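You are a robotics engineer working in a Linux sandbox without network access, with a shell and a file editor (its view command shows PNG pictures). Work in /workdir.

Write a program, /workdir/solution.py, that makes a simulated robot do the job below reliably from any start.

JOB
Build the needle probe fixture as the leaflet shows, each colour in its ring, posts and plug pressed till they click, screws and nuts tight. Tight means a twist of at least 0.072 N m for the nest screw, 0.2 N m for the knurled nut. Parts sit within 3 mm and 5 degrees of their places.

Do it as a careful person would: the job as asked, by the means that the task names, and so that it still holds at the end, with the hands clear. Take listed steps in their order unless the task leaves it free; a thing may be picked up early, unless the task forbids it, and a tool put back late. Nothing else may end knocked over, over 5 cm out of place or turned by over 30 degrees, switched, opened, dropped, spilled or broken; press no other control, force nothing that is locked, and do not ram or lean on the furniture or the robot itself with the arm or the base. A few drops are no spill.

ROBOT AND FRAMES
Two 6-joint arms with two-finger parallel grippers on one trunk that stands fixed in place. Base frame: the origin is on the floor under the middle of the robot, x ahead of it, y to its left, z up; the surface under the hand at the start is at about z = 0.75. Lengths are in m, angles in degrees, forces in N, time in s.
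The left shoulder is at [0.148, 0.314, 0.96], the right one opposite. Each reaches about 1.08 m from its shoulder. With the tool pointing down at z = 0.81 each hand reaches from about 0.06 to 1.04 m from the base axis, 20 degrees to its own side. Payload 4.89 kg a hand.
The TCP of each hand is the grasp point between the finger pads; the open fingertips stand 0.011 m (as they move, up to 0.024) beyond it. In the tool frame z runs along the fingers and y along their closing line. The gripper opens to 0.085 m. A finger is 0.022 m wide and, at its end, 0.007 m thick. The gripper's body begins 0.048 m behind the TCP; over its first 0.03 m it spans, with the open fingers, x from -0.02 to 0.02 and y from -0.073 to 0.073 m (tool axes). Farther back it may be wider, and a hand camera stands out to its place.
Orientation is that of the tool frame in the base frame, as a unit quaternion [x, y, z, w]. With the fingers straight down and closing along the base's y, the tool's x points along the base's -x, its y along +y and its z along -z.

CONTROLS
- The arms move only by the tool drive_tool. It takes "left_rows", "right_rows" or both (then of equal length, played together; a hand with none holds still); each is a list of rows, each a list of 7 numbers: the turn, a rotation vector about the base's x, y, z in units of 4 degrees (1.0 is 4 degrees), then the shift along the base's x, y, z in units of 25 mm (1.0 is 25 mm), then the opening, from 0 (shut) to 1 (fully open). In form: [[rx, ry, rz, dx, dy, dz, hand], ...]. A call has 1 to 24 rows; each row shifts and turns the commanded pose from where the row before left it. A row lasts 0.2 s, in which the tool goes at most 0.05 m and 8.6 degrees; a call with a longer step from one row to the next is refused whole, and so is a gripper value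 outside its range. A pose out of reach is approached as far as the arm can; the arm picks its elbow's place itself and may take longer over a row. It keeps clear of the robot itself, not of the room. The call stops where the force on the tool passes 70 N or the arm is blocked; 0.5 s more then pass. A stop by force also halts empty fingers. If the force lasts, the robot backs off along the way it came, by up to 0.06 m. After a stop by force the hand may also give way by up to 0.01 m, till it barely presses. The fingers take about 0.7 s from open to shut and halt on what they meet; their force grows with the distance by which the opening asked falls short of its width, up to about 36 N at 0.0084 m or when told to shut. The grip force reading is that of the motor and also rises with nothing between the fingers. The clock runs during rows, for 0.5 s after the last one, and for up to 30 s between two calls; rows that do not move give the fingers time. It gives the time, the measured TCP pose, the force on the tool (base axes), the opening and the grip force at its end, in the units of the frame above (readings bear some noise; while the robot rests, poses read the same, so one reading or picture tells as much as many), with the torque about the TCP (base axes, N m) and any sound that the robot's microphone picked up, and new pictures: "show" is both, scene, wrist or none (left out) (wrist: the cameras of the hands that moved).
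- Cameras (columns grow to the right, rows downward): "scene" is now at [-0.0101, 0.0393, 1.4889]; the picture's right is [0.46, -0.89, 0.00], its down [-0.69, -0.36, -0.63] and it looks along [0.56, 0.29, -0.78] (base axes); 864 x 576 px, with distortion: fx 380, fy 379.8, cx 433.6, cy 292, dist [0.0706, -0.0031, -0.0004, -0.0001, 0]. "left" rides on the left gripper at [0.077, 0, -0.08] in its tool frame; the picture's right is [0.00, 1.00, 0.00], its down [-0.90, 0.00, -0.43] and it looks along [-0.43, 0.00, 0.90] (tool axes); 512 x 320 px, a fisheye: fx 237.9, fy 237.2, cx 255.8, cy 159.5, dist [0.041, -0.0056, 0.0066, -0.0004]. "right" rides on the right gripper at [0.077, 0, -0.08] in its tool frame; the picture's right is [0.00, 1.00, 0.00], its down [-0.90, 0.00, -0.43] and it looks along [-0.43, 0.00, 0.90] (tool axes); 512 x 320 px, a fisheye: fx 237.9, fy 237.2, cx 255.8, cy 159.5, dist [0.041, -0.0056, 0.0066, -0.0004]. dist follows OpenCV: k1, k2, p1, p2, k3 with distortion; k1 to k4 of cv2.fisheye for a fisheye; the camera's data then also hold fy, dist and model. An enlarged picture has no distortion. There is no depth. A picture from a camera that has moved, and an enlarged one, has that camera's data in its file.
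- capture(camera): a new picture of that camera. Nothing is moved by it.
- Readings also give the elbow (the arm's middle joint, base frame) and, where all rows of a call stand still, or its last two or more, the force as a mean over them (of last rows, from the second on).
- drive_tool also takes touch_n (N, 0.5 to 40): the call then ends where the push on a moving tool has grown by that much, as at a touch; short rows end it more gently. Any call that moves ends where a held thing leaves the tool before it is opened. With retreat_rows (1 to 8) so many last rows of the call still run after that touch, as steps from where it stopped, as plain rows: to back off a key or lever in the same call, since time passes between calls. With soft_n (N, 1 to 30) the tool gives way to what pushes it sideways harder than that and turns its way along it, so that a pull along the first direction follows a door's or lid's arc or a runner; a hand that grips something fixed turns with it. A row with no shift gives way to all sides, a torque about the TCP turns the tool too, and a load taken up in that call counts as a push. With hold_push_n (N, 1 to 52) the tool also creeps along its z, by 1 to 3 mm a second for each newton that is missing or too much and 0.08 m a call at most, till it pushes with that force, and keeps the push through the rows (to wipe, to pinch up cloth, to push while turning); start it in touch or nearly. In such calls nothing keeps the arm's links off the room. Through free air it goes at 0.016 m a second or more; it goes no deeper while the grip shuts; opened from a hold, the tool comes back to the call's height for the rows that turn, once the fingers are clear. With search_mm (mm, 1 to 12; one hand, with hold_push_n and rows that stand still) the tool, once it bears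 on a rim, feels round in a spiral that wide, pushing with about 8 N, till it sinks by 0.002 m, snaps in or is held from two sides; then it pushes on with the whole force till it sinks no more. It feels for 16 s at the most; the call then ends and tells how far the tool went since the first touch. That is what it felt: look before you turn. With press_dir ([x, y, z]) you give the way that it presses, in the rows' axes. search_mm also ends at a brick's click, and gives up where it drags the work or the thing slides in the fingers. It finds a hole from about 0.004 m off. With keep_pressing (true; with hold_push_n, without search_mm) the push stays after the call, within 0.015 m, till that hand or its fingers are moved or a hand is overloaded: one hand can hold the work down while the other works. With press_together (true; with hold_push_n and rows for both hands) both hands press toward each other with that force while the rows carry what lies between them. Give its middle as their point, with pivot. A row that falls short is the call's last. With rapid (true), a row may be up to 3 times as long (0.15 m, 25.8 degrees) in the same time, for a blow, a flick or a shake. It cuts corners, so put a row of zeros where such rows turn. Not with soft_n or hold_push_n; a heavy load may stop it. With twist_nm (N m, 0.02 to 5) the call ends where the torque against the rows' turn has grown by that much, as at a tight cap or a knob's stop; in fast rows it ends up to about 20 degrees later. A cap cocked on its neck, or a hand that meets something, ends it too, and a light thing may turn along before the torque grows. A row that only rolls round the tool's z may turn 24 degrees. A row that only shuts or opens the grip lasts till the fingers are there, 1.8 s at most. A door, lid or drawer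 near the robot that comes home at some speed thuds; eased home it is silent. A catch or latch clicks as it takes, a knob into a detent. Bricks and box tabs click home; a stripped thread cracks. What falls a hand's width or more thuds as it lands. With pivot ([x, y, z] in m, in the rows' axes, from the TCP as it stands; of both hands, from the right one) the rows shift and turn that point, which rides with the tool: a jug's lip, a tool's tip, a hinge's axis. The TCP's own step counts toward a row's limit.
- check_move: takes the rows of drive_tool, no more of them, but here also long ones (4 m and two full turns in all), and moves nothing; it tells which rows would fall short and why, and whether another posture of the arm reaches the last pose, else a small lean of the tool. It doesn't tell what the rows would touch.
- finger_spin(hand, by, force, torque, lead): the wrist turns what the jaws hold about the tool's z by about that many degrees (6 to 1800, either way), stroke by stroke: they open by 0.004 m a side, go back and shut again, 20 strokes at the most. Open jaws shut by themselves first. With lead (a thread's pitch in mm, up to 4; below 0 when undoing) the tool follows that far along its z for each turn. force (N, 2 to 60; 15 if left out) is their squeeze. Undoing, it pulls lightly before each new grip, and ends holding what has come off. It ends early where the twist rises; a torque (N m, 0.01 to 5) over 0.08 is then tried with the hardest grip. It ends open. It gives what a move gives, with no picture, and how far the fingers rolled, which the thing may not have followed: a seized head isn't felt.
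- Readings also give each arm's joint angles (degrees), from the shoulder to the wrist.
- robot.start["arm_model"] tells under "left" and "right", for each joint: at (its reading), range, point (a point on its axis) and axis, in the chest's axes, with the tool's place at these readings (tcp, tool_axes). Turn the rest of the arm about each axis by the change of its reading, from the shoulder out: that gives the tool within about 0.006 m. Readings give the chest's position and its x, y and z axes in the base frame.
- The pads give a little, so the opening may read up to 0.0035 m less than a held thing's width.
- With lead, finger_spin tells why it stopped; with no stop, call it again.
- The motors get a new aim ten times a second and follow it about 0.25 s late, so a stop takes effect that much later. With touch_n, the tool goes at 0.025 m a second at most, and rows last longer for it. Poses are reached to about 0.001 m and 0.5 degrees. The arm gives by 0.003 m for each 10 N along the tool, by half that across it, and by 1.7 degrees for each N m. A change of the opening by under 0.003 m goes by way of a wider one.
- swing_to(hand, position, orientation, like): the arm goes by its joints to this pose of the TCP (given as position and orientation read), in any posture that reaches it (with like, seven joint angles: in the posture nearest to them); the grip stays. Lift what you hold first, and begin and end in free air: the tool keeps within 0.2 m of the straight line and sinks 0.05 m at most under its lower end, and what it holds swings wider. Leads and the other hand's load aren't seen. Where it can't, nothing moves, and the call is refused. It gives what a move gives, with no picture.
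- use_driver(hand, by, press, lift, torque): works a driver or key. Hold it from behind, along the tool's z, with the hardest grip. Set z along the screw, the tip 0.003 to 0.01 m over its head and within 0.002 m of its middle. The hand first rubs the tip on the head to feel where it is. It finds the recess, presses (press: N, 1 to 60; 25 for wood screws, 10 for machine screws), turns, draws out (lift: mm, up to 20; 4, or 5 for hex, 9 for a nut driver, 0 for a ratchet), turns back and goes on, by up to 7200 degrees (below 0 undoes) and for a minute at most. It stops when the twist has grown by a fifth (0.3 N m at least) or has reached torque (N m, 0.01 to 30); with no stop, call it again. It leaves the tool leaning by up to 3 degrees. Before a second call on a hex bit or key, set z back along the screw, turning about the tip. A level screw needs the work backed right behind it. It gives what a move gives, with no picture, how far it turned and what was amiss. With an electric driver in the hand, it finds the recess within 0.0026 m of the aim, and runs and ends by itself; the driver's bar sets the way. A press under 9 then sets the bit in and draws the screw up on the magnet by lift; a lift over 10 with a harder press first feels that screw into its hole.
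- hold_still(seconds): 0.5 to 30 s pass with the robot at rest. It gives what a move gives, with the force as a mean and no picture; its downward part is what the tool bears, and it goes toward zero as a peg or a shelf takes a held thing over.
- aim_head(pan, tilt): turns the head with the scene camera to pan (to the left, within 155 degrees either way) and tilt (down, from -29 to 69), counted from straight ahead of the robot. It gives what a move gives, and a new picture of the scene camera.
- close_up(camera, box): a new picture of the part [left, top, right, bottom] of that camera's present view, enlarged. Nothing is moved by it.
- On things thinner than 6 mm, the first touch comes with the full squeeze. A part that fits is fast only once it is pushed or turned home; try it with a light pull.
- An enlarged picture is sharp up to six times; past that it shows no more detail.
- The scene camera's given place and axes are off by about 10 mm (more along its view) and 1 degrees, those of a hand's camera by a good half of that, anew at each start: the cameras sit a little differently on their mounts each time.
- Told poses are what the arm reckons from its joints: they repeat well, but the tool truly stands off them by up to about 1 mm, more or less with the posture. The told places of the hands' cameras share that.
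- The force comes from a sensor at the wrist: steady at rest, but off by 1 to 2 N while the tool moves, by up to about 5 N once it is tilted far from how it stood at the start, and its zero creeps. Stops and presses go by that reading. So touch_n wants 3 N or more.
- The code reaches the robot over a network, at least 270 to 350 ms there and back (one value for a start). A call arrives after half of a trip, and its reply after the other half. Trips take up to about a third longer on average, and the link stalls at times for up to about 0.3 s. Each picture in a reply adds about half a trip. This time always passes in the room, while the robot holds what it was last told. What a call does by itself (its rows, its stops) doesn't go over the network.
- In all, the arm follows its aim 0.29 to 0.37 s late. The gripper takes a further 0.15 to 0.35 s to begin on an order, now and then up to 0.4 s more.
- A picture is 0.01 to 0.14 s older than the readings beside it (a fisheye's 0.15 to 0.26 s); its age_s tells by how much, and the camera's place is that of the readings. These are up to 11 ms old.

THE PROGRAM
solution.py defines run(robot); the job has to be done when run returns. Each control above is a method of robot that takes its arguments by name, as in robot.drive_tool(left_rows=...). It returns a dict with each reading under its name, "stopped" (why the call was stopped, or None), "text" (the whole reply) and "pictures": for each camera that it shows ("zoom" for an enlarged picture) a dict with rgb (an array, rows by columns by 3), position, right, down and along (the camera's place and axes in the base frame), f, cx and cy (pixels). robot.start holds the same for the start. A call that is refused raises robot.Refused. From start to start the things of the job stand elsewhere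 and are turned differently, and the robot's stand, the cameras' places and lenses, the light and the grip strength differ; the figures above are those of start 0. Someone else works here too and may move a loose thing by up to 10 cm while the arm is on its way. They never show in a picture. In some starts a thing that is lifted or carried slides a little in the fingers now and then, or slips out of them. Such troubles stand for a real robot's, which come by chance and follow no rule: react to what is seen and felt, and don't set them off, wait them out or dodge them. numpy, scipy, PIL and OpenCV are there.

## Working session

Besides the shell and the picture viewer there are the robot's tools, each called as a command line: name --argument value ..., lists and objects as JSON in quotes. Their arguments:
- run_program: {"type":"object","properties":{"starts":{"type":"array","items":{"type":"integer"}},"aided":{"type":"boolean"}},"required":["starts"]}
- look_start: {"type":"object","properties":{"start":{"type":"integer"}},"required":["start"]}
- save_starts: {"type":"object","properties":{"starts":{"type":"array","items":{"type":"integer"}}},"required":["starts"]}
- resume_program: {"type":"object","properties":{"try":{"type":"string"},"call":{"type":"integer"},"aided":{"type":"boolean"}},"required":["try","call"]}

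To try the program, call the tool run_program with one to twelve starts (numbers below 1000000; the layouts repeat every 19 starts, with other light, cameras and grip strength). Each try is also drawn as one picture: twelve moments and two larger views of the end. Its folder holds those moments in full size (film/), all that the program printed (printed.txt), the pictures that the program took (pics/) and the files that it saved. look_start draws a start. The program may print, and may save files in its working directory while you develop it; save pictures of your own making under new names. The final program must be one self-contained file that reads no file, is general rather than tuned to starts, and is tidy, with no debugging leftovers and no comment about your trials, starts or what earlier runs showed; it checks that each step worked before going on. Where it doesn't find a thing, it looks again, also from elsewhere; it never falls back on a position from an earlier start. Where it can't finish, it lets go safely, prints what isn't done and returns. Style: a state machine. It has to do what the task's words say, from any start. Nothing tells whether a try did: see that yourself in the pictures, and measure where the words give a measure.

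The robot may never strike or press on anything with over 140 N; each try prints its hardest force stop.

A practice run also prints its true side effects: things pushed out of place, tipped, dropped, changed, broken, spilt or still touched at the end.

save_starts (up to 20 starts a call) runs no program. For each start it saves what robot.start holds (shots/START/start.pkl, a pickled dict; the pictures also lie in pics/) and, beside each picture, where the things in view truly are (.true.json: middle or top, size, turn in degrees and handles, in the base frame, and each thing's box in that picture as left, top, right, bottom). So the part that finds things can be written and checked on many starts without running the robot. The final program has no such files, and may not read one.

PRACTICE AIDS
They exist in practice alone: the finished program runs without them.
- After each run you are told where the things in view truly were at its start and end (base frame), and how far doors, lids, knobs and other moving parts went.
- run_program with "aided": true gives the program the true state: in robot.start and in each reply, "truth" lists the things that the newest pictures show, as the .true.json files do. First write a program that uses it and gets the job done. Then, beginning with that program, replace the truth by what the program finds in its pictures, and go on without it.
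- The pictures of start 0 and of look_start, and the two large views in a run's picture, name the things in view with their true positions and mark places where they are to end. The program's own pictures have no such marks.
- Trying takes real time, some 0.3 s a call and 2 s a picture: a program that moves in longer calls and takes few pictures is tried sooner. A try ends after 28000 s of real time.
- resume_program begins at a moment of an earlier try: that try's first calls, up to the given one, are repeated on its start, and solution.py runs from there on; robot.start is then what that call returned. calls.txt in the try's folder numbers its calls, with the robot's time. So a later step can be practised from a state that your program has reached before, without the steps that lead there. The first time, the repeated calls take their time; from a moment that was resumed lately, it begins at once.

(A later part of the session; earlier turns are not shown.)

run_program --starts '[19,57,42,66]' --aided true

```text
start 19: the program ran to its end; ended at 476 s after 171 calls; force stops 0; side effects: none; picture: runs/020_start19/film.png
truly, at the start (base frame, m): board nest middle [0.639, 0.542, 0.756], turned -82.0 degrees; target board middle [0.82, 0.54, 0.758], turned -95.0 degrees; probe bridge middle [0.45, 0.455, 0.756], turned 24.0 degrees; red needle probe middle [0.587, 0.154, 0.783], turned -81.0 degrees; yellow needle probe middle [0.551, 0.112, 0.783], turned -81.0 degrees; green needle probe middle [0.598, 0.083, 0.783], turned -81.0 degrees; white needle probe middle [0.54, 0.183, 0.783], turned -81.0 degrees; black needle probe middle [0.557, 0.076, 0.783], turned -81.0 degrees; green needle probe middle [0.581, 0.19, 0.783],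 turned -81.0 degrees; red needle probe middle [0.546, 0.148, 0.783], turned -81.0 degrees; yellow needle probe middle [0.593, 0.119, 0.783], turned -81.0 degrees; spacer sleeve middle [0.569, 0.269, 0.765], turned 104.0 degrees; spacer sleeve middle [0.458, 0.565, 0.765], turned 163.0 degrees; nest screw middle [0.668, 0.056, 0.758], turned 69.0 degrees; knurled nut middle [0.489, 0.279, 0.757], turned 3.0 degrees; knurled nut middle [0.783, 0.0, 0.757], turned 26.0 degrees
truly, at the end (base frame, m): board nest middle [0.677, 0.349, 0.769], turned 89.0 degrees; target board middle [0.677, 0.349, 0.779], turned -91.0 degrees; probe bridge middle [0.45, 0.455, 0.756], turned 24.0 degrees; red needle probe middle [0.587, 0.154, 0.783], turned -81.0 degrees; yellow needle probe middle [0.551, 0.112, 0.783], turned -81.0 degrees; green needle probe middle [0.598, 0.083, 0.783], turned -81.0 degrees; white needle probe middle [0.54, 0.183, 0.783], turned -81.0 degrees; black needle probe middle [0.557, 0.076, 0.783], turned -81.0 degrees; green needle probe middle [0.581, 0.19, 0.783], turned -81.0 degrees; red needle probe middle [0.546, 0.148, 0.783], turned -81.0 degrees; yellow needle probe middle [0.593, 0.119, 0.783], turned -81.0 degrees; spacer sleeve middle [0.679, 0.434, 0.778], turned 103.0 degrees; spacer sleeve middle [0.458, 0.565, 0.765], turned 163.0 degrees; nest screw middle [0.678, 0.405, 0.77], turned 153.0 degrees; knurled nut middle [0.489, 0.279, 0.757], turned 3.0 degrees; knurled nut middle [0.783, 0.0, 0.757], turned 26.0 degrees
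Not done: sleeve, bridge, nut, nut, black probe, green probe, red probe, yellow probe, red probe, yellow probe, green probe, white probe, plug, black post, red post
68 cal [ -2.    0.9 -12.6  -0.   -0.3   0. ] [680.3 350.  749.2] -90.01 0.13
68 stock 22
124   seat nest 4.51
126   seat nest 4.51
136   seat nest 4.31
154   felt -1.69
155   seat nest -1.69
161   base 0.74 [-2.4 -1.   0.   0.   0.  -0.5]
268 spoil board [-2.3  1.1  0. ]
275   seat board 4.50
435 found sleeve [888.2 100.4 758.6] 91.51
435 no plan sleeve [887.4  84.4 759. ] 91.51
440 found sleeve [888.5 100.4 758.5] 91.33
440 no plan sleeve [887.9  84.5 758.9] 91.33
445 found sleeve [888.5 100.5 758.5] 91.28
445 no plan sleeve [887.8  84.5 758.9] 91.28
451 found sleeve [888.6 100.7 758.5] 91.22
451 no plan sleeve [887.8  84.7 758.8] 91.22
456 found sleeve [887.9 100.4 758.6] 91.51
456 no plan sleeve [887.2  84.4 759. ] 91.51
462 found sleeve [888.6 100.5 758.5] 91.30
462 no plan sleeve [887.8  84.5 758.9] 91.30
467 found sleeve [888.3 100.5 758.6] 91.50
sim 475 real 606 cpu 190

start 57: the program ran to its end; ended at 717 s after 217 calls; force stops 0; side effects: none; picture: runs/020_start57/film.png
truly, at the start (base frame, m): board nest middle [0.639, 0.542, 0.756], turned -82.0 degrees; target board middle [0.82, 0.54, 0.758], turned -95.0 degrees; probe bridge middle [0.45, 0.455, 0.756], turned 24.0 degrees; red needle probe middle [0.587, 0.154, 0.783], turned -81.0 degrees; yellow needle probe middle [0.551, 0.112, 0.783], turned -81.0 degrees; green needle probe middle [0.598, 0.083, 0.783], turned -81.0 degrees; white needle probe middle [0.54, 0.183, 0.783], turned -81.0 degrees; black needle probe middle [0.557, 0.076, 0.783], turned -81.0 degrees; green needle probe middle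 [0.581, 0.19, 0.783], turned -81.0 degrees; red needle probe middle [0.546, 0.148, 0.783], turned -81.0 degrees; yellow needle probe middle [0.593, 0.119, 0.783], turned -81.0 degrees; spacer sleeve middle [0.569, 0.269, 0.765], turned 104.0 degrees; spacer sleeve middle [0.458, 0.565, 0.765], turned 163.0 degrees; knurled nut middle [0.489, 0.279, 0.757], turned 3.0 degrees; knurled nut middle [0.783, 0.0, 0.757], turned 26.0 degrees; red binding post middle [0.728, 0.03, 0.765], turned 149.0 degrees
truly, at the end (base frame, m): board nest middle [0.681, 0.35, 0.769], turned -90.0 degrees; target board middle [0.681, 0.35, 0.779], turned -90.0 degrees; probe bridge middle [0.45, 0.455, 0.756], turned 24.0 degrees; red needle probe middle [0.587, 0.154, 0.783], turned -81.0 degrees; yellow needle probe middle [0.551, 0.112, 0.783], turned -81.0 degrees; green needle probe middle [0.598, 0.083, 0.783], turned -81.0 degrees; white needle probe middle [0.54, 0.183, 0.783], turned -81.0 degrees; black needle probe middle [0.557, 0.076, 0.783], turned -81.0 degrees; green needle probe middle [0.581, 0.19, 0.783], turned -81.0 degrees; red needle probe middle [0.546, 0.148, 0.783], turned -81.0 degrees; yellow needle probe middle [0.593, 0.119, 0.783], turned -81.0 degrees; spacer sleeve middle [0.68, 0.435, 0.778], turned 90.0 degrees; spacer sleeve middle [0.458, 0.565, 0.765], turned 163.0 degrees; nest screw middle [0.68, 0.406, 0.77], turned 159.0 degrees; knurled nut middle [0.489, 0.279, 0.757], turned 3.0 degrees; knurled nut middle [0.783, 0.0, 0.757], turned 26.0 degrees
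Not done: sleeve, bridge, nut, nut, black probe, green probe, red probe, yellow probe, red probe, yellow probe, green probe, white probe, plug, black post, red post
69 cal [ 5.6  1.2 -9.2 -0.6 -0.  -0.1] [679.8 349.8 749.6] -89.92 0.14
69 stock 22
106 grasp failed nest 3.85 54.10
127 found nest [610.2 577.6 758.2] 0.23
236 spoil screw [1.6 2.  0. ]
354   gone white probe
sim 717 real 945 cpu 424

start 42: the program ran to its end; ended at 1449 s after 625 calls; force stops 0; side effects: none; picture: runs/020_start42/film.png
truly, at the start (base frame, m): board nest middle [0.559, 0.613, 0.756], turned 157.0 degrees; target board middle [0.645, 0.454, 0.758], turned -98.0 degrees; probe bridge middle [0.855, 0.762, 0.756], turned -73.0 degrees; red needle probe middle [0.731, 0.115, 0.783], turned -80.0 degrees; yellow needle probe middle [0.696, 0.072, 0.783], turned -80.0 degrees; green needle probe middle [0.743, 0.044, 0.783], turned -80.0 degrees; white needle probe middle [0.683, 0.143, 0.783], turned -80.0 degrees; black needle probe middle [0.702, 0.037, 0.783], turned -80.0 degrees; green needle probe middle [0.724, 0.151, 0.783], turned -80.0 degrees; red needle probe middle [0.689, 0.108, 0.783], turned -80.0 degrees; yellow needle probe middle [0.737, 0.08, 0.783], turned -80.0 degrees; spacer sleeve middle [0.884, 0.626, 0.765], turned 37.0 degrees; spacer sleeve middle [0.881, 0.416, 0.765], turned 88.0 degrees; knurled nut middle [0.585, 0.25, 0.757], turned -100.0 degrees; knurled nut middle [0.563, -0.062, 0.757], turned 1.0 degrees; red binding post middle [0.794, -0.056, 0.765], turned 98.0 degrees
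truly, at the end (base frame, m): board nest middle [0.781, 0.349, 0.769], turned 90.0 degrees; target board middle [0.781, 0.349, 0.779], turned -90.0 degrees; probe bridge middle [0.78, 0.349, 0.799], turned -90.0 degrees; red needle probe middle [0.796, 0.336, 0.8], turned 31.0 degrees; yellow needle probe middle [0.764, 0.362, 0.8], turned -30.0 degrees; green needle probe middle [0.796, 0.362, 0.8], turned 30.0 degrees; white needle probe middle [0.764, 0.31, 0.8], turned -30.0 degrees; black needle probe middle [0.796, 0.388, 0.8], turned -45.0 degrees; green needle probe middle [0.764, 0.335, 0.8], turned -30.0 degrees; red needle probe middle [0.764, 0.388, 0.8], turned -45.0 degrees; yellow needle probe middle [0.796, 0.31, 0.8], turned -150.0 degrees; spacer sleeve middle [0.78, 0.264, 0.778], turned -23.0 degrees; spacer sleeve middle [0.78, 0.434, 0.778], turned 89.0 degrees; knurled nut middle [0.78, 0.264, 0.819], turned 89.0 degrees; knurled nut middle [0.78, 0.434, 0.819], turned 0.0 degrees; red binding post middle [0.728, 0.411, 0.77], turned 64.0 degrees
The fixture is built.
nd nut 0.40 [ 0. -0.  3. -0. -0. -0.]
649   seat nut 4.74
654   in hand nut 0.41 [ 0.  -0.1  2.8 -0.  -0.   0. ]
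673 put back nut
688   base 0.86 [ 2.5 -0.1  0.   0.   0.  -0.1]
692   seen 0.39 [-0.3  1.8  0.   0.   0.  -0.2]
710   in hand nut 0.36 [ 0.   0.1  1.7 -0.   0.2  0. ]
710   base 0.76 [-2.5  0.2  0.   0.   0.   0.1]
716   seat nut 8.02
718   seat nut 8.02
719   in hand nut 0.38 [ 0.  -0.2  2.1  0.   0.3 -0. ]
726   seat nut 6.76
730   felt -9.04
732   in hand nut 0.43 [-1.  -0.   3.  -0.   2.3 -0. ]
742 put back nut
763   seen 0.34 [-0.8 -1.5  0.  -0.   0.   0.1]
781   in hand nut 0.39 [ 0.   0.1  4.3  0.   0.1 -0. ]
788   seat nut 7.44
790   seat nut 7.44
794   check nut 0.00 [ 0.   0.1 -0.1 -0.1  0.1 -0. ]
797   check nut 0.00 [-0.  -0.4  0.2 -0.2  0.4  0. ]
803   check nut 0.00 [ 0.   0.   0.2 -0.5  0.1 -0. ]
811   check nut 0.00 [ 0.1 -0.   2.   0.1 -0.1 -0. ]
811 check failed nut
828   gone red probe
828 found nut [856.  266.2 759.6] 0.00
882   seen 0.34 [-1.2  1.4  0.   0.   0.  -0. ]
935 spoil green probe [2.6 0.  0. ]
942   seat green probe 18.19
944   seat green probe 17.19
945   seat green probe 16.69
1104 found red probe [690.7 108.9 798.6] 0.00
1203 spoil green probe [-0.6 -2.5  0. ]
1210   seat green probe 17.79
1212   seat green probe 16.69
1443 review []
sim 1449 real 1469 cpu 189

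start 66: the program ran to its end; ended at 500 s after 179 calls; force stops 0; side effects: none; picture: runs/020_start66/film.png
truly, at the start (base frame, m): board nest middle [0.579, 0.605, 0.756], turned 36.0 degrees; target board middle [0.528, 0.689, 0.758], turned 153.0 degrees; probe bridge middle [0.822, 0.586, 0.763], turned 98.0 degrees; red needle probe middle [0.72, 0.165, 0.783], turned -90.0 degrees; yellow needle probe middle [0.678, 0.129, 0.783], turned -90.0 degrees; green needle probe middle [0.719, 0.093, 0.783], turned -90.0 degrees; white needle probe middle [0.678, 0.201, 0.783], turned -90.0 degrees; black needle probe middle [0.677, 0.093, 0.783], turned -90.0 degrees; green needle probe middle [0.72, 0.201, 0.783], turned -90.0 degrees; red needle probe middle [0.678, 0.165, 0.783], turned -90.0 degrees; yellow needle probe middle [0.72, 0.129, 0.783], turned -90.0 degrees; spacer sleeve middle [0.861, 0.437, 0.765], turned 31.0 degrees; spacer sleeve middle [0.594, 0.433, 0.765], turned 148.0 degrees; knurled nut middle [0.566, 0.122, 0.757], turned -75.0 degrees; knurled nut middle [0.852, 0.012, 0.757], turned -160.0 degrees; red binding post middle [0.66, 0.004, 0.765], turned -133.0 degrees
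truly, at the end (base frame, m): board nest middle [0.73, 0.35, 0.769], turned -90.0 degrees; target board middle [0.528, 0.689, 0.758], turned 153.0 degrees; probe bridge middle [0.822, 0.586, 0.763], turned 98.0 degrees; red needle probe middle [0.72, 0.165, 0.783], turned -90.0 degrees; yellow needle probe middle [0.678, 0.129, 0.783], turned -90.0 degrees; green needle probe middle [0.719, 0.093, 0.783], turned -90.0 degrees; white needle probe middle [0.678, 0.201, 0.783], turned -90.0 degrees; black needle probe middle [0.677, 0.093, 0.783], turned -90.0 degrees; green needle probe middle [0.72, 0.201, 0.783], turned -90.0 degrees; red needle probe middle [0.678, 0.165, 0.783], turned -90.0 degrees; yellow needle probe middle [0.72, 0.129, 0.783], turned -90.0 degrees; spacer sleeve middle [0.861, 0.437, 0.765], turned 31.0 degrees; spacer sleeve middle [0.594, 0.433, 0.765], turned 148.0 degrees; knurled nut middle [0.566, 0.122, 0.757], turned -75.0 degrees; knurled nut middle [0.852, 0.012, 0.757], turned -160.0 degrees; red binding post middle [0.66, 0.004, 0.765], turned -133.0 degrees
Not done: board, sleeve, sleeve, bridge, nut, nut, black probe, green probe, red probe, yellow probe, red probe, yellow probe, green probe, white probe, plug, black post, red post
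69 cal [-1.8  7.4 -3.2 -0.1 -0.5  0.2] [729.5 350.3 749.8] -89.95 0.08
69 stock 22
119 spoil nest [-2.3  1.1  0. ]
127   seat nest 6.81
129   seat nest 5.21
131   seat nest 4.91
261 found board [527.5 688.7 751.7] 0.27
300 found board [527.6 688.8 751.7] 0.25
337 found board [527.4 688.8 751.7] 0.26
374 found board [527.5 688.7 751.7] 0.13
411 found board [527.5 688.6 751.7] 0.25
450 found board [527.6 688.7 751.7] 0.30
488 found board [527.4 688.8 751.7] 0.37
sim 500 real 509 cpu 121
```

```bash
cd /workdir; ls; ls dev runs | head -120; wc -l src/*.py
```

```text
dev
pics
runs
shots
solution.py
src
start0
dev:
bases.py
build.py
c1.py
cap.py
col1.py
devlib.py
e1.py
ed.py
env.py
ih2.py
ih3.py
inhand.py
lib0.py
lib1.py
meas0.py
meas1.py
meas2.py
mont.py
n1.py
p1.py
p2.py
rect0.py
resume.py
s1.py
s2.py
see.py
show.py
skip.py
spoil.py
strokes.py
t1.py
t2.py
t3.py
truth.py
tune.py
v1.py
v2.py
x0.py
x1.py

runs:
002_start0
003_start0
004_start0
005_start0
006_start0
007_start12
007_start20
007_start21
007_start24
007_start25
007_start4
009_start0
009_start19
009_start38
009_start57
010_start1
010_start13
010_start18
010_start2
011_start1
011_start13
011_start14
011_start18
011_start2
011_start5
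011_start6
011_start8
012_start0
012_start1
012_start13
012_start18
013_start18
014_start18
015_start18
016_start18
017_start18
018_start11
018_start18
018_start3
018_start7
019_start19
019_start42
019_start57
019_start66
020_start19
020_start42
020_start57
020_start66
   96 src/a_geom.py
  137 src/b_shape.py
  216 src/c_parts.py
  366 src/d_vision.py
  175 src/e_arm.py
  263 src/f_bench.py
  497 src/g_machine.py
 1750 total
```

```bash
cd /workdir; cat src/g_machine.py
```

```text
# ---------------------------------------------------------------- the job

# 'place' is the part's pose on the base. It meets the fixture 'entry' above that place, is turned
# rather than pushed for the last 'thread', and 'clicks' if it has to be pressed home.
Step = namedtuple("Step", "kind place entry thread clicks", defaults=(0, False))
STEPS = [Step(NEST, pose((0, 0, PLATE)), 6),
         *(Step(SCREW, pose((x, 0, 9)), 12, thread=3) for x in SCREW_HOLES),
         Step(BOARD, pose((0, 0, 21)), 5),
         *(Step(SLEEVE, pose((x, 0, PLATE)), STUD_TOP - PLATE) for x in STUDS),
         Step(BRIDGE, pose((0, 0, 43)), STUD_TOP - 43),
         *(Step(NUT, pose((x, 0, 55)), STUD_TOP - 55, thread=7) for x in STUDS),
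         *(Step(PROBES[colour], pose((x, y, 23)), 32) for colour, x, y in PROBE_RINGS),
         Step(PLUG, pose((*SOCKET, PLATE)), 6, clicks=True),
         *(Step(POSTS[colour], pose((*POST_RINGS[colour], 5)), 8, clicks=True) for colour in ("black", "red"))]
STOCK = [(BRIDGE, 1), (NEST, 1), (BOARD, 1), (PLUG, 1), (NUT, 2), *((post, 1) for post in POSTS.values()),
         (SLEEVE, 2), (SCREW, 2)]
SURVEY_SPOTS = np.array([(560, y, TABLE) for y in (745, 495, 245, -5)] + [(815, y, TABLE) for y in (-5, 245, 495, 745)])
SURVEY_ROLLS = (0, 80, -80)
MOST_TRIES = 14
SCREW_GRIP = grip(8.8, 12.8, pitch=8, along=6.5)
SCREW_TWIST, SCREW_STROKE, SCREW_STROKES = 0.078, np.linspace(15, -17, 5), 48
NUT_PITCH, NUT_TWIST = 1.25, 0.32


class State(Enum):
    PARK = auto()
    SURVEY = auto()
    CALIBRATE = auto()
    TAKE_STOCK = auto()
    CHOOSE = auto()
    SEARCH = auto()
    APPROACH = auto()
    GRASP = auto()
    PLACE = auto()
    PUT_BACK = auto()
    TURN_SCREW = auto()
    TURN_NUT = auto()
    CHECK = auto()
    RECOVER = auto()
    REVIEW = auto()
    END = auto()


class Builder:
    """The state machine: each state is the method of its name and returns the next state."""

    def __init__(self, robot):
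        self.robot, self.arm, self.bench = robot, Arm(robot), Bench()
        DEV.bench, DEV.builder = self.bench, self  #dev
        self.pictures, self.base, self.lane = [], None, SURVEY_SPOTS[:, 0].max()
        self.fitted, self.tries, self.number = {}, [0] * len(STEPS), 0
        self.thing, self.plan, self.grip = None, None, None
        self.aside, self.fastened = False, False

    @property
    def step(self):
        return STEPS[self.number]

    @property
    def goal(self):
        return self.base @ self.step.place

    def build(self):
        state = State.PARK
        state = getattr(DEV, 'first', state)  #dev
        while state is not State.END:
            DEV.tag = f"{state.name} {self.step.kind.name}"; DEV.say(state.name, self.number, self.step.kind.name); DEV.snap(self, state)  #dev
            try:
                state = getattr(self, state.name.lower())()
            except (Dropped, Blocked, self.robot.Refused) as trouble:
                DEV.say(state.name, self.step.kind.name, repr(trouble), self.arm.tool[:3, 3], loud=True)  #dev
                self.tries[self.number] += 1
                state = State.RECOVER if self.bench.things and self.tries[self.number] <= MOST_TRIES else State.END

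    def finish(self):
        """Lets go, takes the hand away and tells what isn't done."""
        for action in (self.put_back, self.retire):
            try:
                action()
            except (Dropped, Blocked, self.robot.Refused):
                print(f"The arm could not {action.__name__.replace('_', ' ')}.")
        left = [step.kind.name for number, step in enumerate(STEPS) if number not in self.fitted]
        print("Not done: " + ", ".join(left) if left else "The fixture is built.")

    def retire(self):
        self.arm.travel(pose((480, 480, TABLE + 280), FINGERS_DOWN), self.lane)

    def view(self, point, roll, distance):
        """A wide picture of a place, or None if the arm can't bring the camera there."""
        tool = self.arm.outlook(point, roll, distance)
        if strain(tool) == np.inf or self.bench.crowding(tool, 0, WIDE_OPEN, self.bench.walls) == np.inf:
            return None
        if not self.arm.load_width:
            self.arm.opening = WIDE_OPEN
        self.arm.travel(tool, self.lane)
        return self.arm.look(point, 0.48 * distance)

    def views(self, points, rolls, distance):
        return list(filter(None, (self.view(point, roll, distance) for point, roll in product(points, rolls))))

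    # ---- getting to know the bench

    def park(self):
        return State.SURVEY if park_right_arm(self.robot) else State.END

    def survey(self):
        self.pictures = []
        for roll in SURVEY_ROLLS:
            self.pictures += self.views(SURVEY_SPOTS, [roll], 425)
            self.arm.gains = white_balance(self.pictures)
            for picture in self.pictures:
                picture.balance(self.arm.gains)
            places = GRID[WITHIN_REACH] + UP * TABLE
            found = best_first(sighting for picture in self.pictures for sighting in detect(picture, BASE, places))
            if found and found[0].quality > PLAIN:
                self.base = found[0].pose
                self.lane = self.base[0, 3] + 25
                return State.CALIBRATE
        return State.END

    def calibrate(self):
        """Finds how the camera sits on the hand, from views of the base all round and a touch on its plate."""
        arm, middle, pictures, frames = self.arm, BASE.centre(self.base), [], []
        places = grid_around(apply(self.base, BASE.anchor), 32, self.base[2, 3])
        for roll, aside, distance in ((100, 0, 240), (0, 90, 300), (0, -90, 300), (-100, 0, 240)):
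            arm.travel(arm.outlook(middle + (0, aside, 0), roll, distance), self.lane)
            picture = arm.look(middle, 150)
            found = detect(picture, BASE, places)
            if found and found[0].quality > 0.6:
                pictures.append(picture)
                frames.append(found[0].pose)
        tip = fingertip(0)
        arm.opening = 0
        arm.travel(pose(apply(self.base, (0, 28, PLATE)), FINGERS_DOWN), self.lane)
        touched = arm.lower([(TABLE + PLATE + tip + 10, 10), (TABLE + tip - 5, 1.5)], 5)
        plate_height = arm.tool[2, 3] - tip
        arm.rise()
        if touched and len(pictures) >= 3:
            arm.mount_error, self.base, misfit = calibrate(pictures, frames, plate_height)
            DEV.say('cal', off(arm.mount_error, np.eye(4)), self.base[:3, 3], yaw_of(self.base), misfit, loud=True); DEV.data.update(err=arm.mount_error, base=self.base, gains=arm.gains)  #dev
            if misfit < 0.7:
                return State.TAKE_STOCK
        self.tries[0] += 4
        return State.SURVEY if self.tries[0] < MOST_TRIES else State.END

    def take_stock(self):
        bench = self.bench
        for picture in self.pictures:
            picture.correct(self.arm.mount_error)
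        bench.table = self.base[2, 3]
        bench.things.append(Thing(BASE, self.base))
        bench.note_ground(self.pictures)
        bench.note_walls()
        bench.revise(self.pictures)
        for kind, count in STOCK:
            bench.discover(self.pictures, kind, count)
        bench.ground[:] = UNSEEN
        bench.note_ground(self.pictures)
        DEV.say('stock', len(bench.things), loud=True); DEV.data.update(ground=bench.ground.copy())  #dev
        return State.CHOOSE

    def find_base(self):
        """Makes sure of the base, which can slide on the table; returns the move that it is seen to have made."""
        arm, table = self.arm, self.bench.table
        fixture, middle = make_base(STEPS[number] for number in self.fitted), BASE.centre(self.base)
        for roll in (None, *SURVEY_ROLLS):
            picture = arm.look(middle, 150) if roll is None else self.view(middle, roll, 330)
            if not picture:
                continue
            screens = [(self.thing.kind.shape, arm.tool @ inverse(self.grip.tool))] if arm.load_width else []
            starts = [self.base]
            if roll is not None:
                places = grid_around(apply(self.base, BASE.anchor), 140, table)
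                starts += [pose((*seen.pose[:2, 3], table), yaw=yaw_of(seen.pose))
                           for seen in detect(picture, fixture, places, screens)]
            frames = [fit([picture], fixture, start, STANDING, 2, screens) for start in starts]
            seen = best_first(Sighting(edge_quality(picture, fixture, frame, screens, 0.25), frame)
                              for frame in frames)[0]
            DEV.say('  base', seen.quality, off(seen.pose, self.base), loud=roll is not None or np.abs(off(seen.pose, self.base)).max() > 2); DEV.add(kind='base', guess=self.base, pose=seen.pose, q=seen.quality)  #dev
            if seen.quality > 0.6:
                return self.move_base(seen.pose)
        return np.eye(4)

    def move_base(self, frame):
        move, self.base = frame @ inverse(self.base), frame
        for thing in self.bench.things:
            if thing.kind is BASE or thing in self.fitted.values():
                thing.pose = move @ thing.pose
        return move

    # ---- finding a part

    def choose(self):
        """Picks the first step that is left, and the thing to take for it or out of its way."""
        left = [number for number in range(len(STEPS)) if number not in self.fitted]
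        if not left:
            return State.REVIEW
        self.number, self.fastened = left[0], False
        self.tries[self.number] += 1
        if self.tries[self.number] > MOST_TRIES:
            return State.END
        ready = self.bench.loose(self.step.kind)
        if ready:
            self.thing = self.bench.lying_on(ready[0]) or ready[0]
        else:
            self.thing = None if self.step.kind in self.bench.last_seen else self.bench.propped_up()
        return State.APPROACH if self.thing else State.SEARCH

    def leads(self):
        """Places to look for the part: where it was last seen, then wherever on the table it seems to be."""
        kind, bench = self.step.kind, self.bench
        yield np.r_[bench.last_seen.get(kind, self.goal[:3, 3])[:2], bench.table + 10]
        for roll in SURVEY_ROLLS:
            pictures, followed = self.views(SURVEY_SPOTS, [roll], 400), []
            bench.revise(pictures)
            yield from (thing.centre() for thing in bench.loose(kind))
            for sighting in bench.candidates(pictures, kind, fallen=True):
                place = kind.centre(sighting.pose)
                if len(followed) < 3 and all(level_gap(place, other) > 60 for other in followed):
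                    followed.append(place)
                    yield place

    def search(self):
        """Follows up each lead with a closer look from three sides."""
        kind, bench = self.step.kind, self.bench
        for place in self.leads():
            pictures = self.views([place], SURVEY_ROLLS, 290)
            bench.revise(pictures)
            if not bench.loose(kind):
                bench.discover(pictures, kind, fallen=True)
            bench.note_ground(pictures)
            if bench.loose(kind):
                DEV.say('found', kind.name, bench.loose(kind)[0].centre(), tilt_of(bench.loose(kind)[0].pose), loud=True)  #dev
                return State.CHOOSE
        bench.last_seen.pop(kind, None)
        return State.CHOOSE if bench.propped_up() else State.END

    def lose(self, place):
        self.bench.forget(self.thing, place)
        return State.CHOOSE

    def make_plan(self):
        """A plan to fit the thing, or else to put it aside so that it is easier to take."""
        thing, bench = self.thing, self.bench
        self.aside = False
        if thing.kind is self.step.kind:
            plan = bench.plan(thing, [shifted(self.goal, UP * self.step.thread)])
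            if plan:
                return plan
        self.aside = True
        for goals in bench.resting_places(thing):
            plan = bench.plan(thing, goals)
            if plan:
                return plan
        return None

    def approach(self):
        """Goes over the thing and measures it from there."""
        arm, bench, thing = self.arm, self.bench, self.thing
        self.plan = self.make_plan()
        for _ in range(3):
            if not self.plan:
                DEV.say('no plan', thing.kind.name, thing.pose[:3, 3], tilt_of(thing.pose), loud=True)  #dev
                break
            DEV.say('  plan', self.plan.cost, 'aside', self.aside, 'tool', self.plan.tool[:3, 3], *heading(self.plan.tool), 'goal', *heading(self.plan.goal @ self.plan.grip.tool))  #dev
            arm.opening = WIDE_OPEN
            arm.travel(self.plan.tool, self.lane)
            picture = arm.look(thing.centre(), thing.kind.radius + 30)
            seen = recognise(picture, thing.kind, thing.pose, bench.screens(thing))
            DEV.say('  seen', seen.quality, off(seen.pose, thing.pose), loud=seen.quality < PLAIN); DEV.add(kind=thing.kind.name, guess=thing.pose, pose=seen.pose, q=seen.quality)  #dev
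            if seen.quality < FAINT:
                bench.failed_tools.append(self.plan.tool)
                break
            thing.pose = bench.settled(thing.kind, seen.pose)
            bench.note_ground([picture])
            self.plan = self.make_plan()
            if self.plan and is_near(raised(self.plan.tool), arm.tool):
                return State.GRASP
        bench.missed_places.append(thing.centre())
        return self.lose(thing.centre())

    # ---- moving a part

    def grasp(self):
        arm, plan = self.arm, self.plan
        arm.travel(plan.tool, self.lane)
        arm.open_to(plan.opening)
        arm.lower([(plan.tool[2, 3] + 4, 10), (plan.tool[2, 3], 2)], 5)
        if arm.tool[2, 3] < plan.tool[2, 3] + 3:
            arm.open_to(plan.grip.width - 6)  # no farther yet: empty fingers reach down as they shut
            if abs(arm.width - plan.grip.width) < 2.5:
                arm.open_to(0)
                self.note_grip(plan.grip)
                arm.rise()
                return State.PLACE
        DEV.say('grasp failed', self.thing.kind.name, arm.tool[2, 3] - plan.tool[2, 3], arm.width, loud=True)  #dev
        self.bench.failed_tools.append(plan.tool)
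        self.bench.missed_places.append(self.thing.centre())
        arm.open_to(plan.opening)
        arm.rise()
        return self.lose(self.thing.centre())

    def note_grip(self, grip):
        self.grip = grip
        self.arm.hold(apply(inverse(grip.tool), self.thing.kind.corners))

    def measure_grip(self):
        """Finds how the part sits in the fingers now; tells whether the picture shows that."""
        kind, tool = self.thing.kind, self.arm.tool
        expected = tool @ inverse(self.plan.grip.tool)
        picture = self.arm.look(apply(expected, kind.corners.mean(0)), np.ptp(kind.corners, axis=0).max() / 2 + 16)
        seen = find_in_hand(picture, kind, expected, tool)
        DEV.say('  in hand', kind.name, seen.quality, off(inverse(tool) @ seen.pose, inverse(tool) @ expected), loud=seen.quality < PLAIN or np.abs(off(seen.pose, expected)).max() > 2.5); DEV.add(kind=kind.name, guess=expected, pose=seen.pose, q=seen.quality)  #dev
        if seen.quality > FAINT:
            self.note_grip(self.grip._replace(tool=inverse(seen.pose) @ tool))
        return seen.quality > FAINT

    def place(self):
        """Brings the part over its goal, lines it up as it sits in the fingers and lowers it by feel."""
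        arm, bench, thing, goal = self.arm, self.bench, self.thing, self.plan.goal
        arm.travel(goal @ self.grip.tool, self.lane)
        for feel in (False, True, True):
            if not self.measure_grip():
                break
            if not self.aside:
                goal = self.find_base() @ goal
            if not bench.can_hold(thing, goal, self.grip):
                DEV.say('cannot hold', thing.kind.name, loud=True)  #dev
                self.aside, goal = True, bench.resting_place(thing, self.grip)
                if goal is None:
                    break
            target = goal @ self.grip.tool
            target = DEV.spoil(self, target)  #dev
            arm.travel(target, self.lane)
            if self.seat(target[2, 3], feel):
                bench.last_seen[self.step.kind], thing.pose = thing.centre(), goal
                arm.open_to(self.grip.width + RELEASE_GAP)
                arm.rise()
                return State.CHOOSE if self.aside else State.CHECK
            arm.rise()
        return State.PUT_BACK

    def seat(self, height, feel):
        """Lowers the part till it stops, if told so feeling for its hole; tells whether it can be let go there.

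        'height' is where the tool is once the part is down. After each stop the hand gives way, so that
        a part that rubs in its hole goes farther the next time.
        """
        arm, step = self.arm, self.step
        way = self.thing.kind.corners[:, 2].max() / 2 if self.aside else step.entry - step.thread
        stages = [(height + way + 4, 10), (height + way - 3, 1.5), (height + 4, 3.5), (height - 10, 1.5)]
        arm.clicked, left = False, np.inf
        while arm.lower(stages, 4 if self.aside else 6):
            before, left = left, arm.tool[2, 3] - height
            DEV.say('  seat', self.thing.kind.name, left, loud=abs(left) > 1.5 and not step.clicks)  #dev
            if feel and left > 1.5:
                arm.feel_for_hole()
                DEV.say('  felt', arm.tool[2, 3] - height, loud=True)  #dev
                feel, left = False, np.inf
            elif step.clicks and not self.aside:
                if left < way + 3:
                    arm.lower([(height - 12, 1)], 20)
                self.fastened = arm.clicked
                DEV.say('  press', self.fastened, arm.tool[2, 3] - height, loud=not self.fastened)  #dev
                return self.fastened
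            elif left < 1.5 or left > before - 0.7:
                return left < (2.5 if self.aside else min(way - 1.5, 10))
        return False

    def put_back(self):
        """Sets a held part down where it was taken."""
        arm, plan = self.arm, self.plan
        if not arm.load_width:
            return State.CHOOSE
        DEV.say('put back', self.thing.kind.name, loud=True)  #dev
        source = plan.tool @ inverse(plan.grip.tool)
        target = source @ self.grip.tool if self.bench.can_hold(self.thing, source, self.grip) else plan.tool
        arm.travel(target, self.lane)
        arm.lower([(target[2, 3] + 35, 10), (target[2, 3] - 3, 2)], 4)
        arm.open_to(plan.opening)
        arm.rise()
        self.bench.failed_tools.append(plan.tool)
        self.find_base()
        return State.CHOOSE

    def recover(self):
        """After a drop or a blocked move: gets clear and finds out where the part is."""
        place = self.arm.tool[:3, 3]
        if self.arm.load_width:
            return State.PUT_BACK
        self.arm.open_to(min(self.arm.width + RELEASE_GAP, WIDE_OPEN))
        self.arm.rise()
        if self.thing is None or self.thing not in self.bench.things or not self.thing.loose:
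            return State.CHOOSE
        if self.thing.kind is self.step.kind and level_gap(place, self.goal[:, 3]) < 50:
            return State.CHECK
        return self.lose(place)

    # ---- fastening and checking

    def height_over(self, picture, number, thing):
        """How far above its place the picture shows a step's part, or None if it isn't there."""
        step = STEPS[number]
        goal = self.base @ step.place
        seen = best_first(sight(picture, step.kind, shifted(goal, UP * lift), IN_PLACE, 1.2, self.bench.screens(thing))
                          for lift in np.arange(0, step.thread + 3, 2.0))[0]
        DEV.say('  check', step.kind.name, seen.quality, off(seen.pose, goal), loud=seen.quality < PLAIN); DEV.add(kind=step.kind.name, guess=goal, pose=seen.pose, q=seen.quality)  #dev
        there = seen.quality > PLAIN and level_gap(seen.pose[:, 3], goal[:, 3]) < 2.5 and tilt_of(seen.pose) < 4
        return seen.pose[2, 3] - goal[2, 3] if there else None

    def check(self):
        """Looks whether the part is in its place; a screw or nut goes on to be turned and comes back here."""
        step, thing = self.step, self.thing
        self.arm.open_to(WIDE_OPEN)
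        height = self.height_over(self.arm.look(step.kind.centre(self.goal), step.kind.radius + 15), self.number, thing)
        for roll in SURVEY_ROLLS:
            if height is None:
                self.find_base()
                picture = self.view(step.kind.centre(self.goal), roll, 210)
                height = picture and self.height_over(picture, self.number, thing)
        if height is None:
            DEV.say('check failed', step.kind.name, loud=True)  #dev
            return self.lose(self.goal[:3, 3])
        thing.pose = shifted(self.goal, UP * height)
        if step.thread and not self.fastened:
            return State.TURN_SCREW if step.kind is SCREW else State.TURN_NUT
        if height < 2 and (self.fastened or not step.clicks):
            thing.pose, thing.loose, self.fitted[self.number] = self.goal, False, thing
            self.bench.last_seen.pop(step.kind, None)
        DEV.say('  fitted', step.kind.name, self.number in self.fitted, height, loud=self.number not in self.fitted)  #dev
        return State.CHOOSE

    def turn_screw(self):
        """Turns the head with the fingertips just over the nest, in strokes short enough to clear its rim."""
        arm, loose = self.arm, SCREW_GRIP.width + 3.6
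        hold = self.goal @ pose(yaw=0 if self.step.place[0, 3] > 0 else 180) @ SCREW_GRIP.tool
        arm.opening = loose
        arm.travel(hold, self.lane)
        if arm.lower([(hold[2, 3] + 10, 10), (hold[2, 3] - 3, 0.8)], 4) and arm.tool[2, 3] < hold[2, 3] + 2:
            DEV.say('  screw touch', arm.tool[2, 3] - hold[2, 3])  #dev
            hold[2, 3] = min(arm.tool[2, 3], hold[2, 3]) + 0.1
            stroke = [turned(hold, UP * angle, self.goal[:3, 3]) for angle in SCREW_STROKE]
            back, shut, firm = stroke[::-1], [0] * len(stroke), 0
            for count in (SCREW_STROKES, *[4] * 8):
                arm.move(stroke[0])
                arm.play((stroke + back) * count, (shut + [loose] * len(back)) * count)
                arm.open_to(loose)
                arm.move(stroke[0])
                arm.open_to(0)
                arm.play(path(arm.aim, stroke[-1], 10), twist_nm=SCREW_TWIST)
                firm = firm + 1 if "torque" in arm.stop and abs(arm.width - SCREW_GRIP.width) < 1 else 0
                DEV.say('  stroke', count, firm, loud=not firm)  #dev
                arm.open_to(loose)
                self.fastened = firm == 2
                if self.fastened:
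                    break
        return self.end_turning(hold)

    def end_turning(self, hold):
        self.arm.rise()
        self.arm.travel(hold, self.lane)
        self.tries[self.number] += 0 if self.fastened else 4
        return State.CHECK if self.tries[self.number] <= MOST_TRIES else State.END

    def turn_nut(self):
        arm, grip = self.arm, NUT.grips[0]
        frame = self.bench.best_hold(NUT.alike(self.thing.pose), grip, grip.width + 10, self.bench.solids(self.thing))[1]
        hold = shifted(frame @ grip.tool, UP * 1.5)
        arm.opening = grip.width + 10
        arm.travel(hold, self.lane)
        arm.lower([(hold[2, 3], 10)], 5)
        for _ in range(5):
            arm.spin(by=1800, lead=NUT_PITCH, torque=NUT_TWIST)
            self.fastened = "torque asked" in arm.stop
            if self.fastened:
                break
        DEV.say('nut', _, self.fastened, hold[2, 3] - arm.tool[2, 3], loud=True)  #dev
        return self.end_turning(hold)

    def review(self):
        """Looks at the whole fixture from three sides; a part on top that has left its place is done again."""
        middle = apply(self.base, (0, -10, 35))
        pictures = self.views([middle], (-60, 0, 60), 260)
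        gone = [number for number, thing in self.fitted.items()
                if thing.kind not in (NEST, SCREW, BOARD, SLEEVE)
                and all(self.height_over(picture, number, thing) is None for picture in pictures)]
        DEV.say('review', gone, loud=True)  #dev
        for number in gone:
            self.thing = self.fitted.pop(number)
            self.lose(self.thing.centre())
        return State.CHOOSE if gone else State.END


def run(robot):
    builder = Builder(robot)
    builder.build()
    builder.finish()
```

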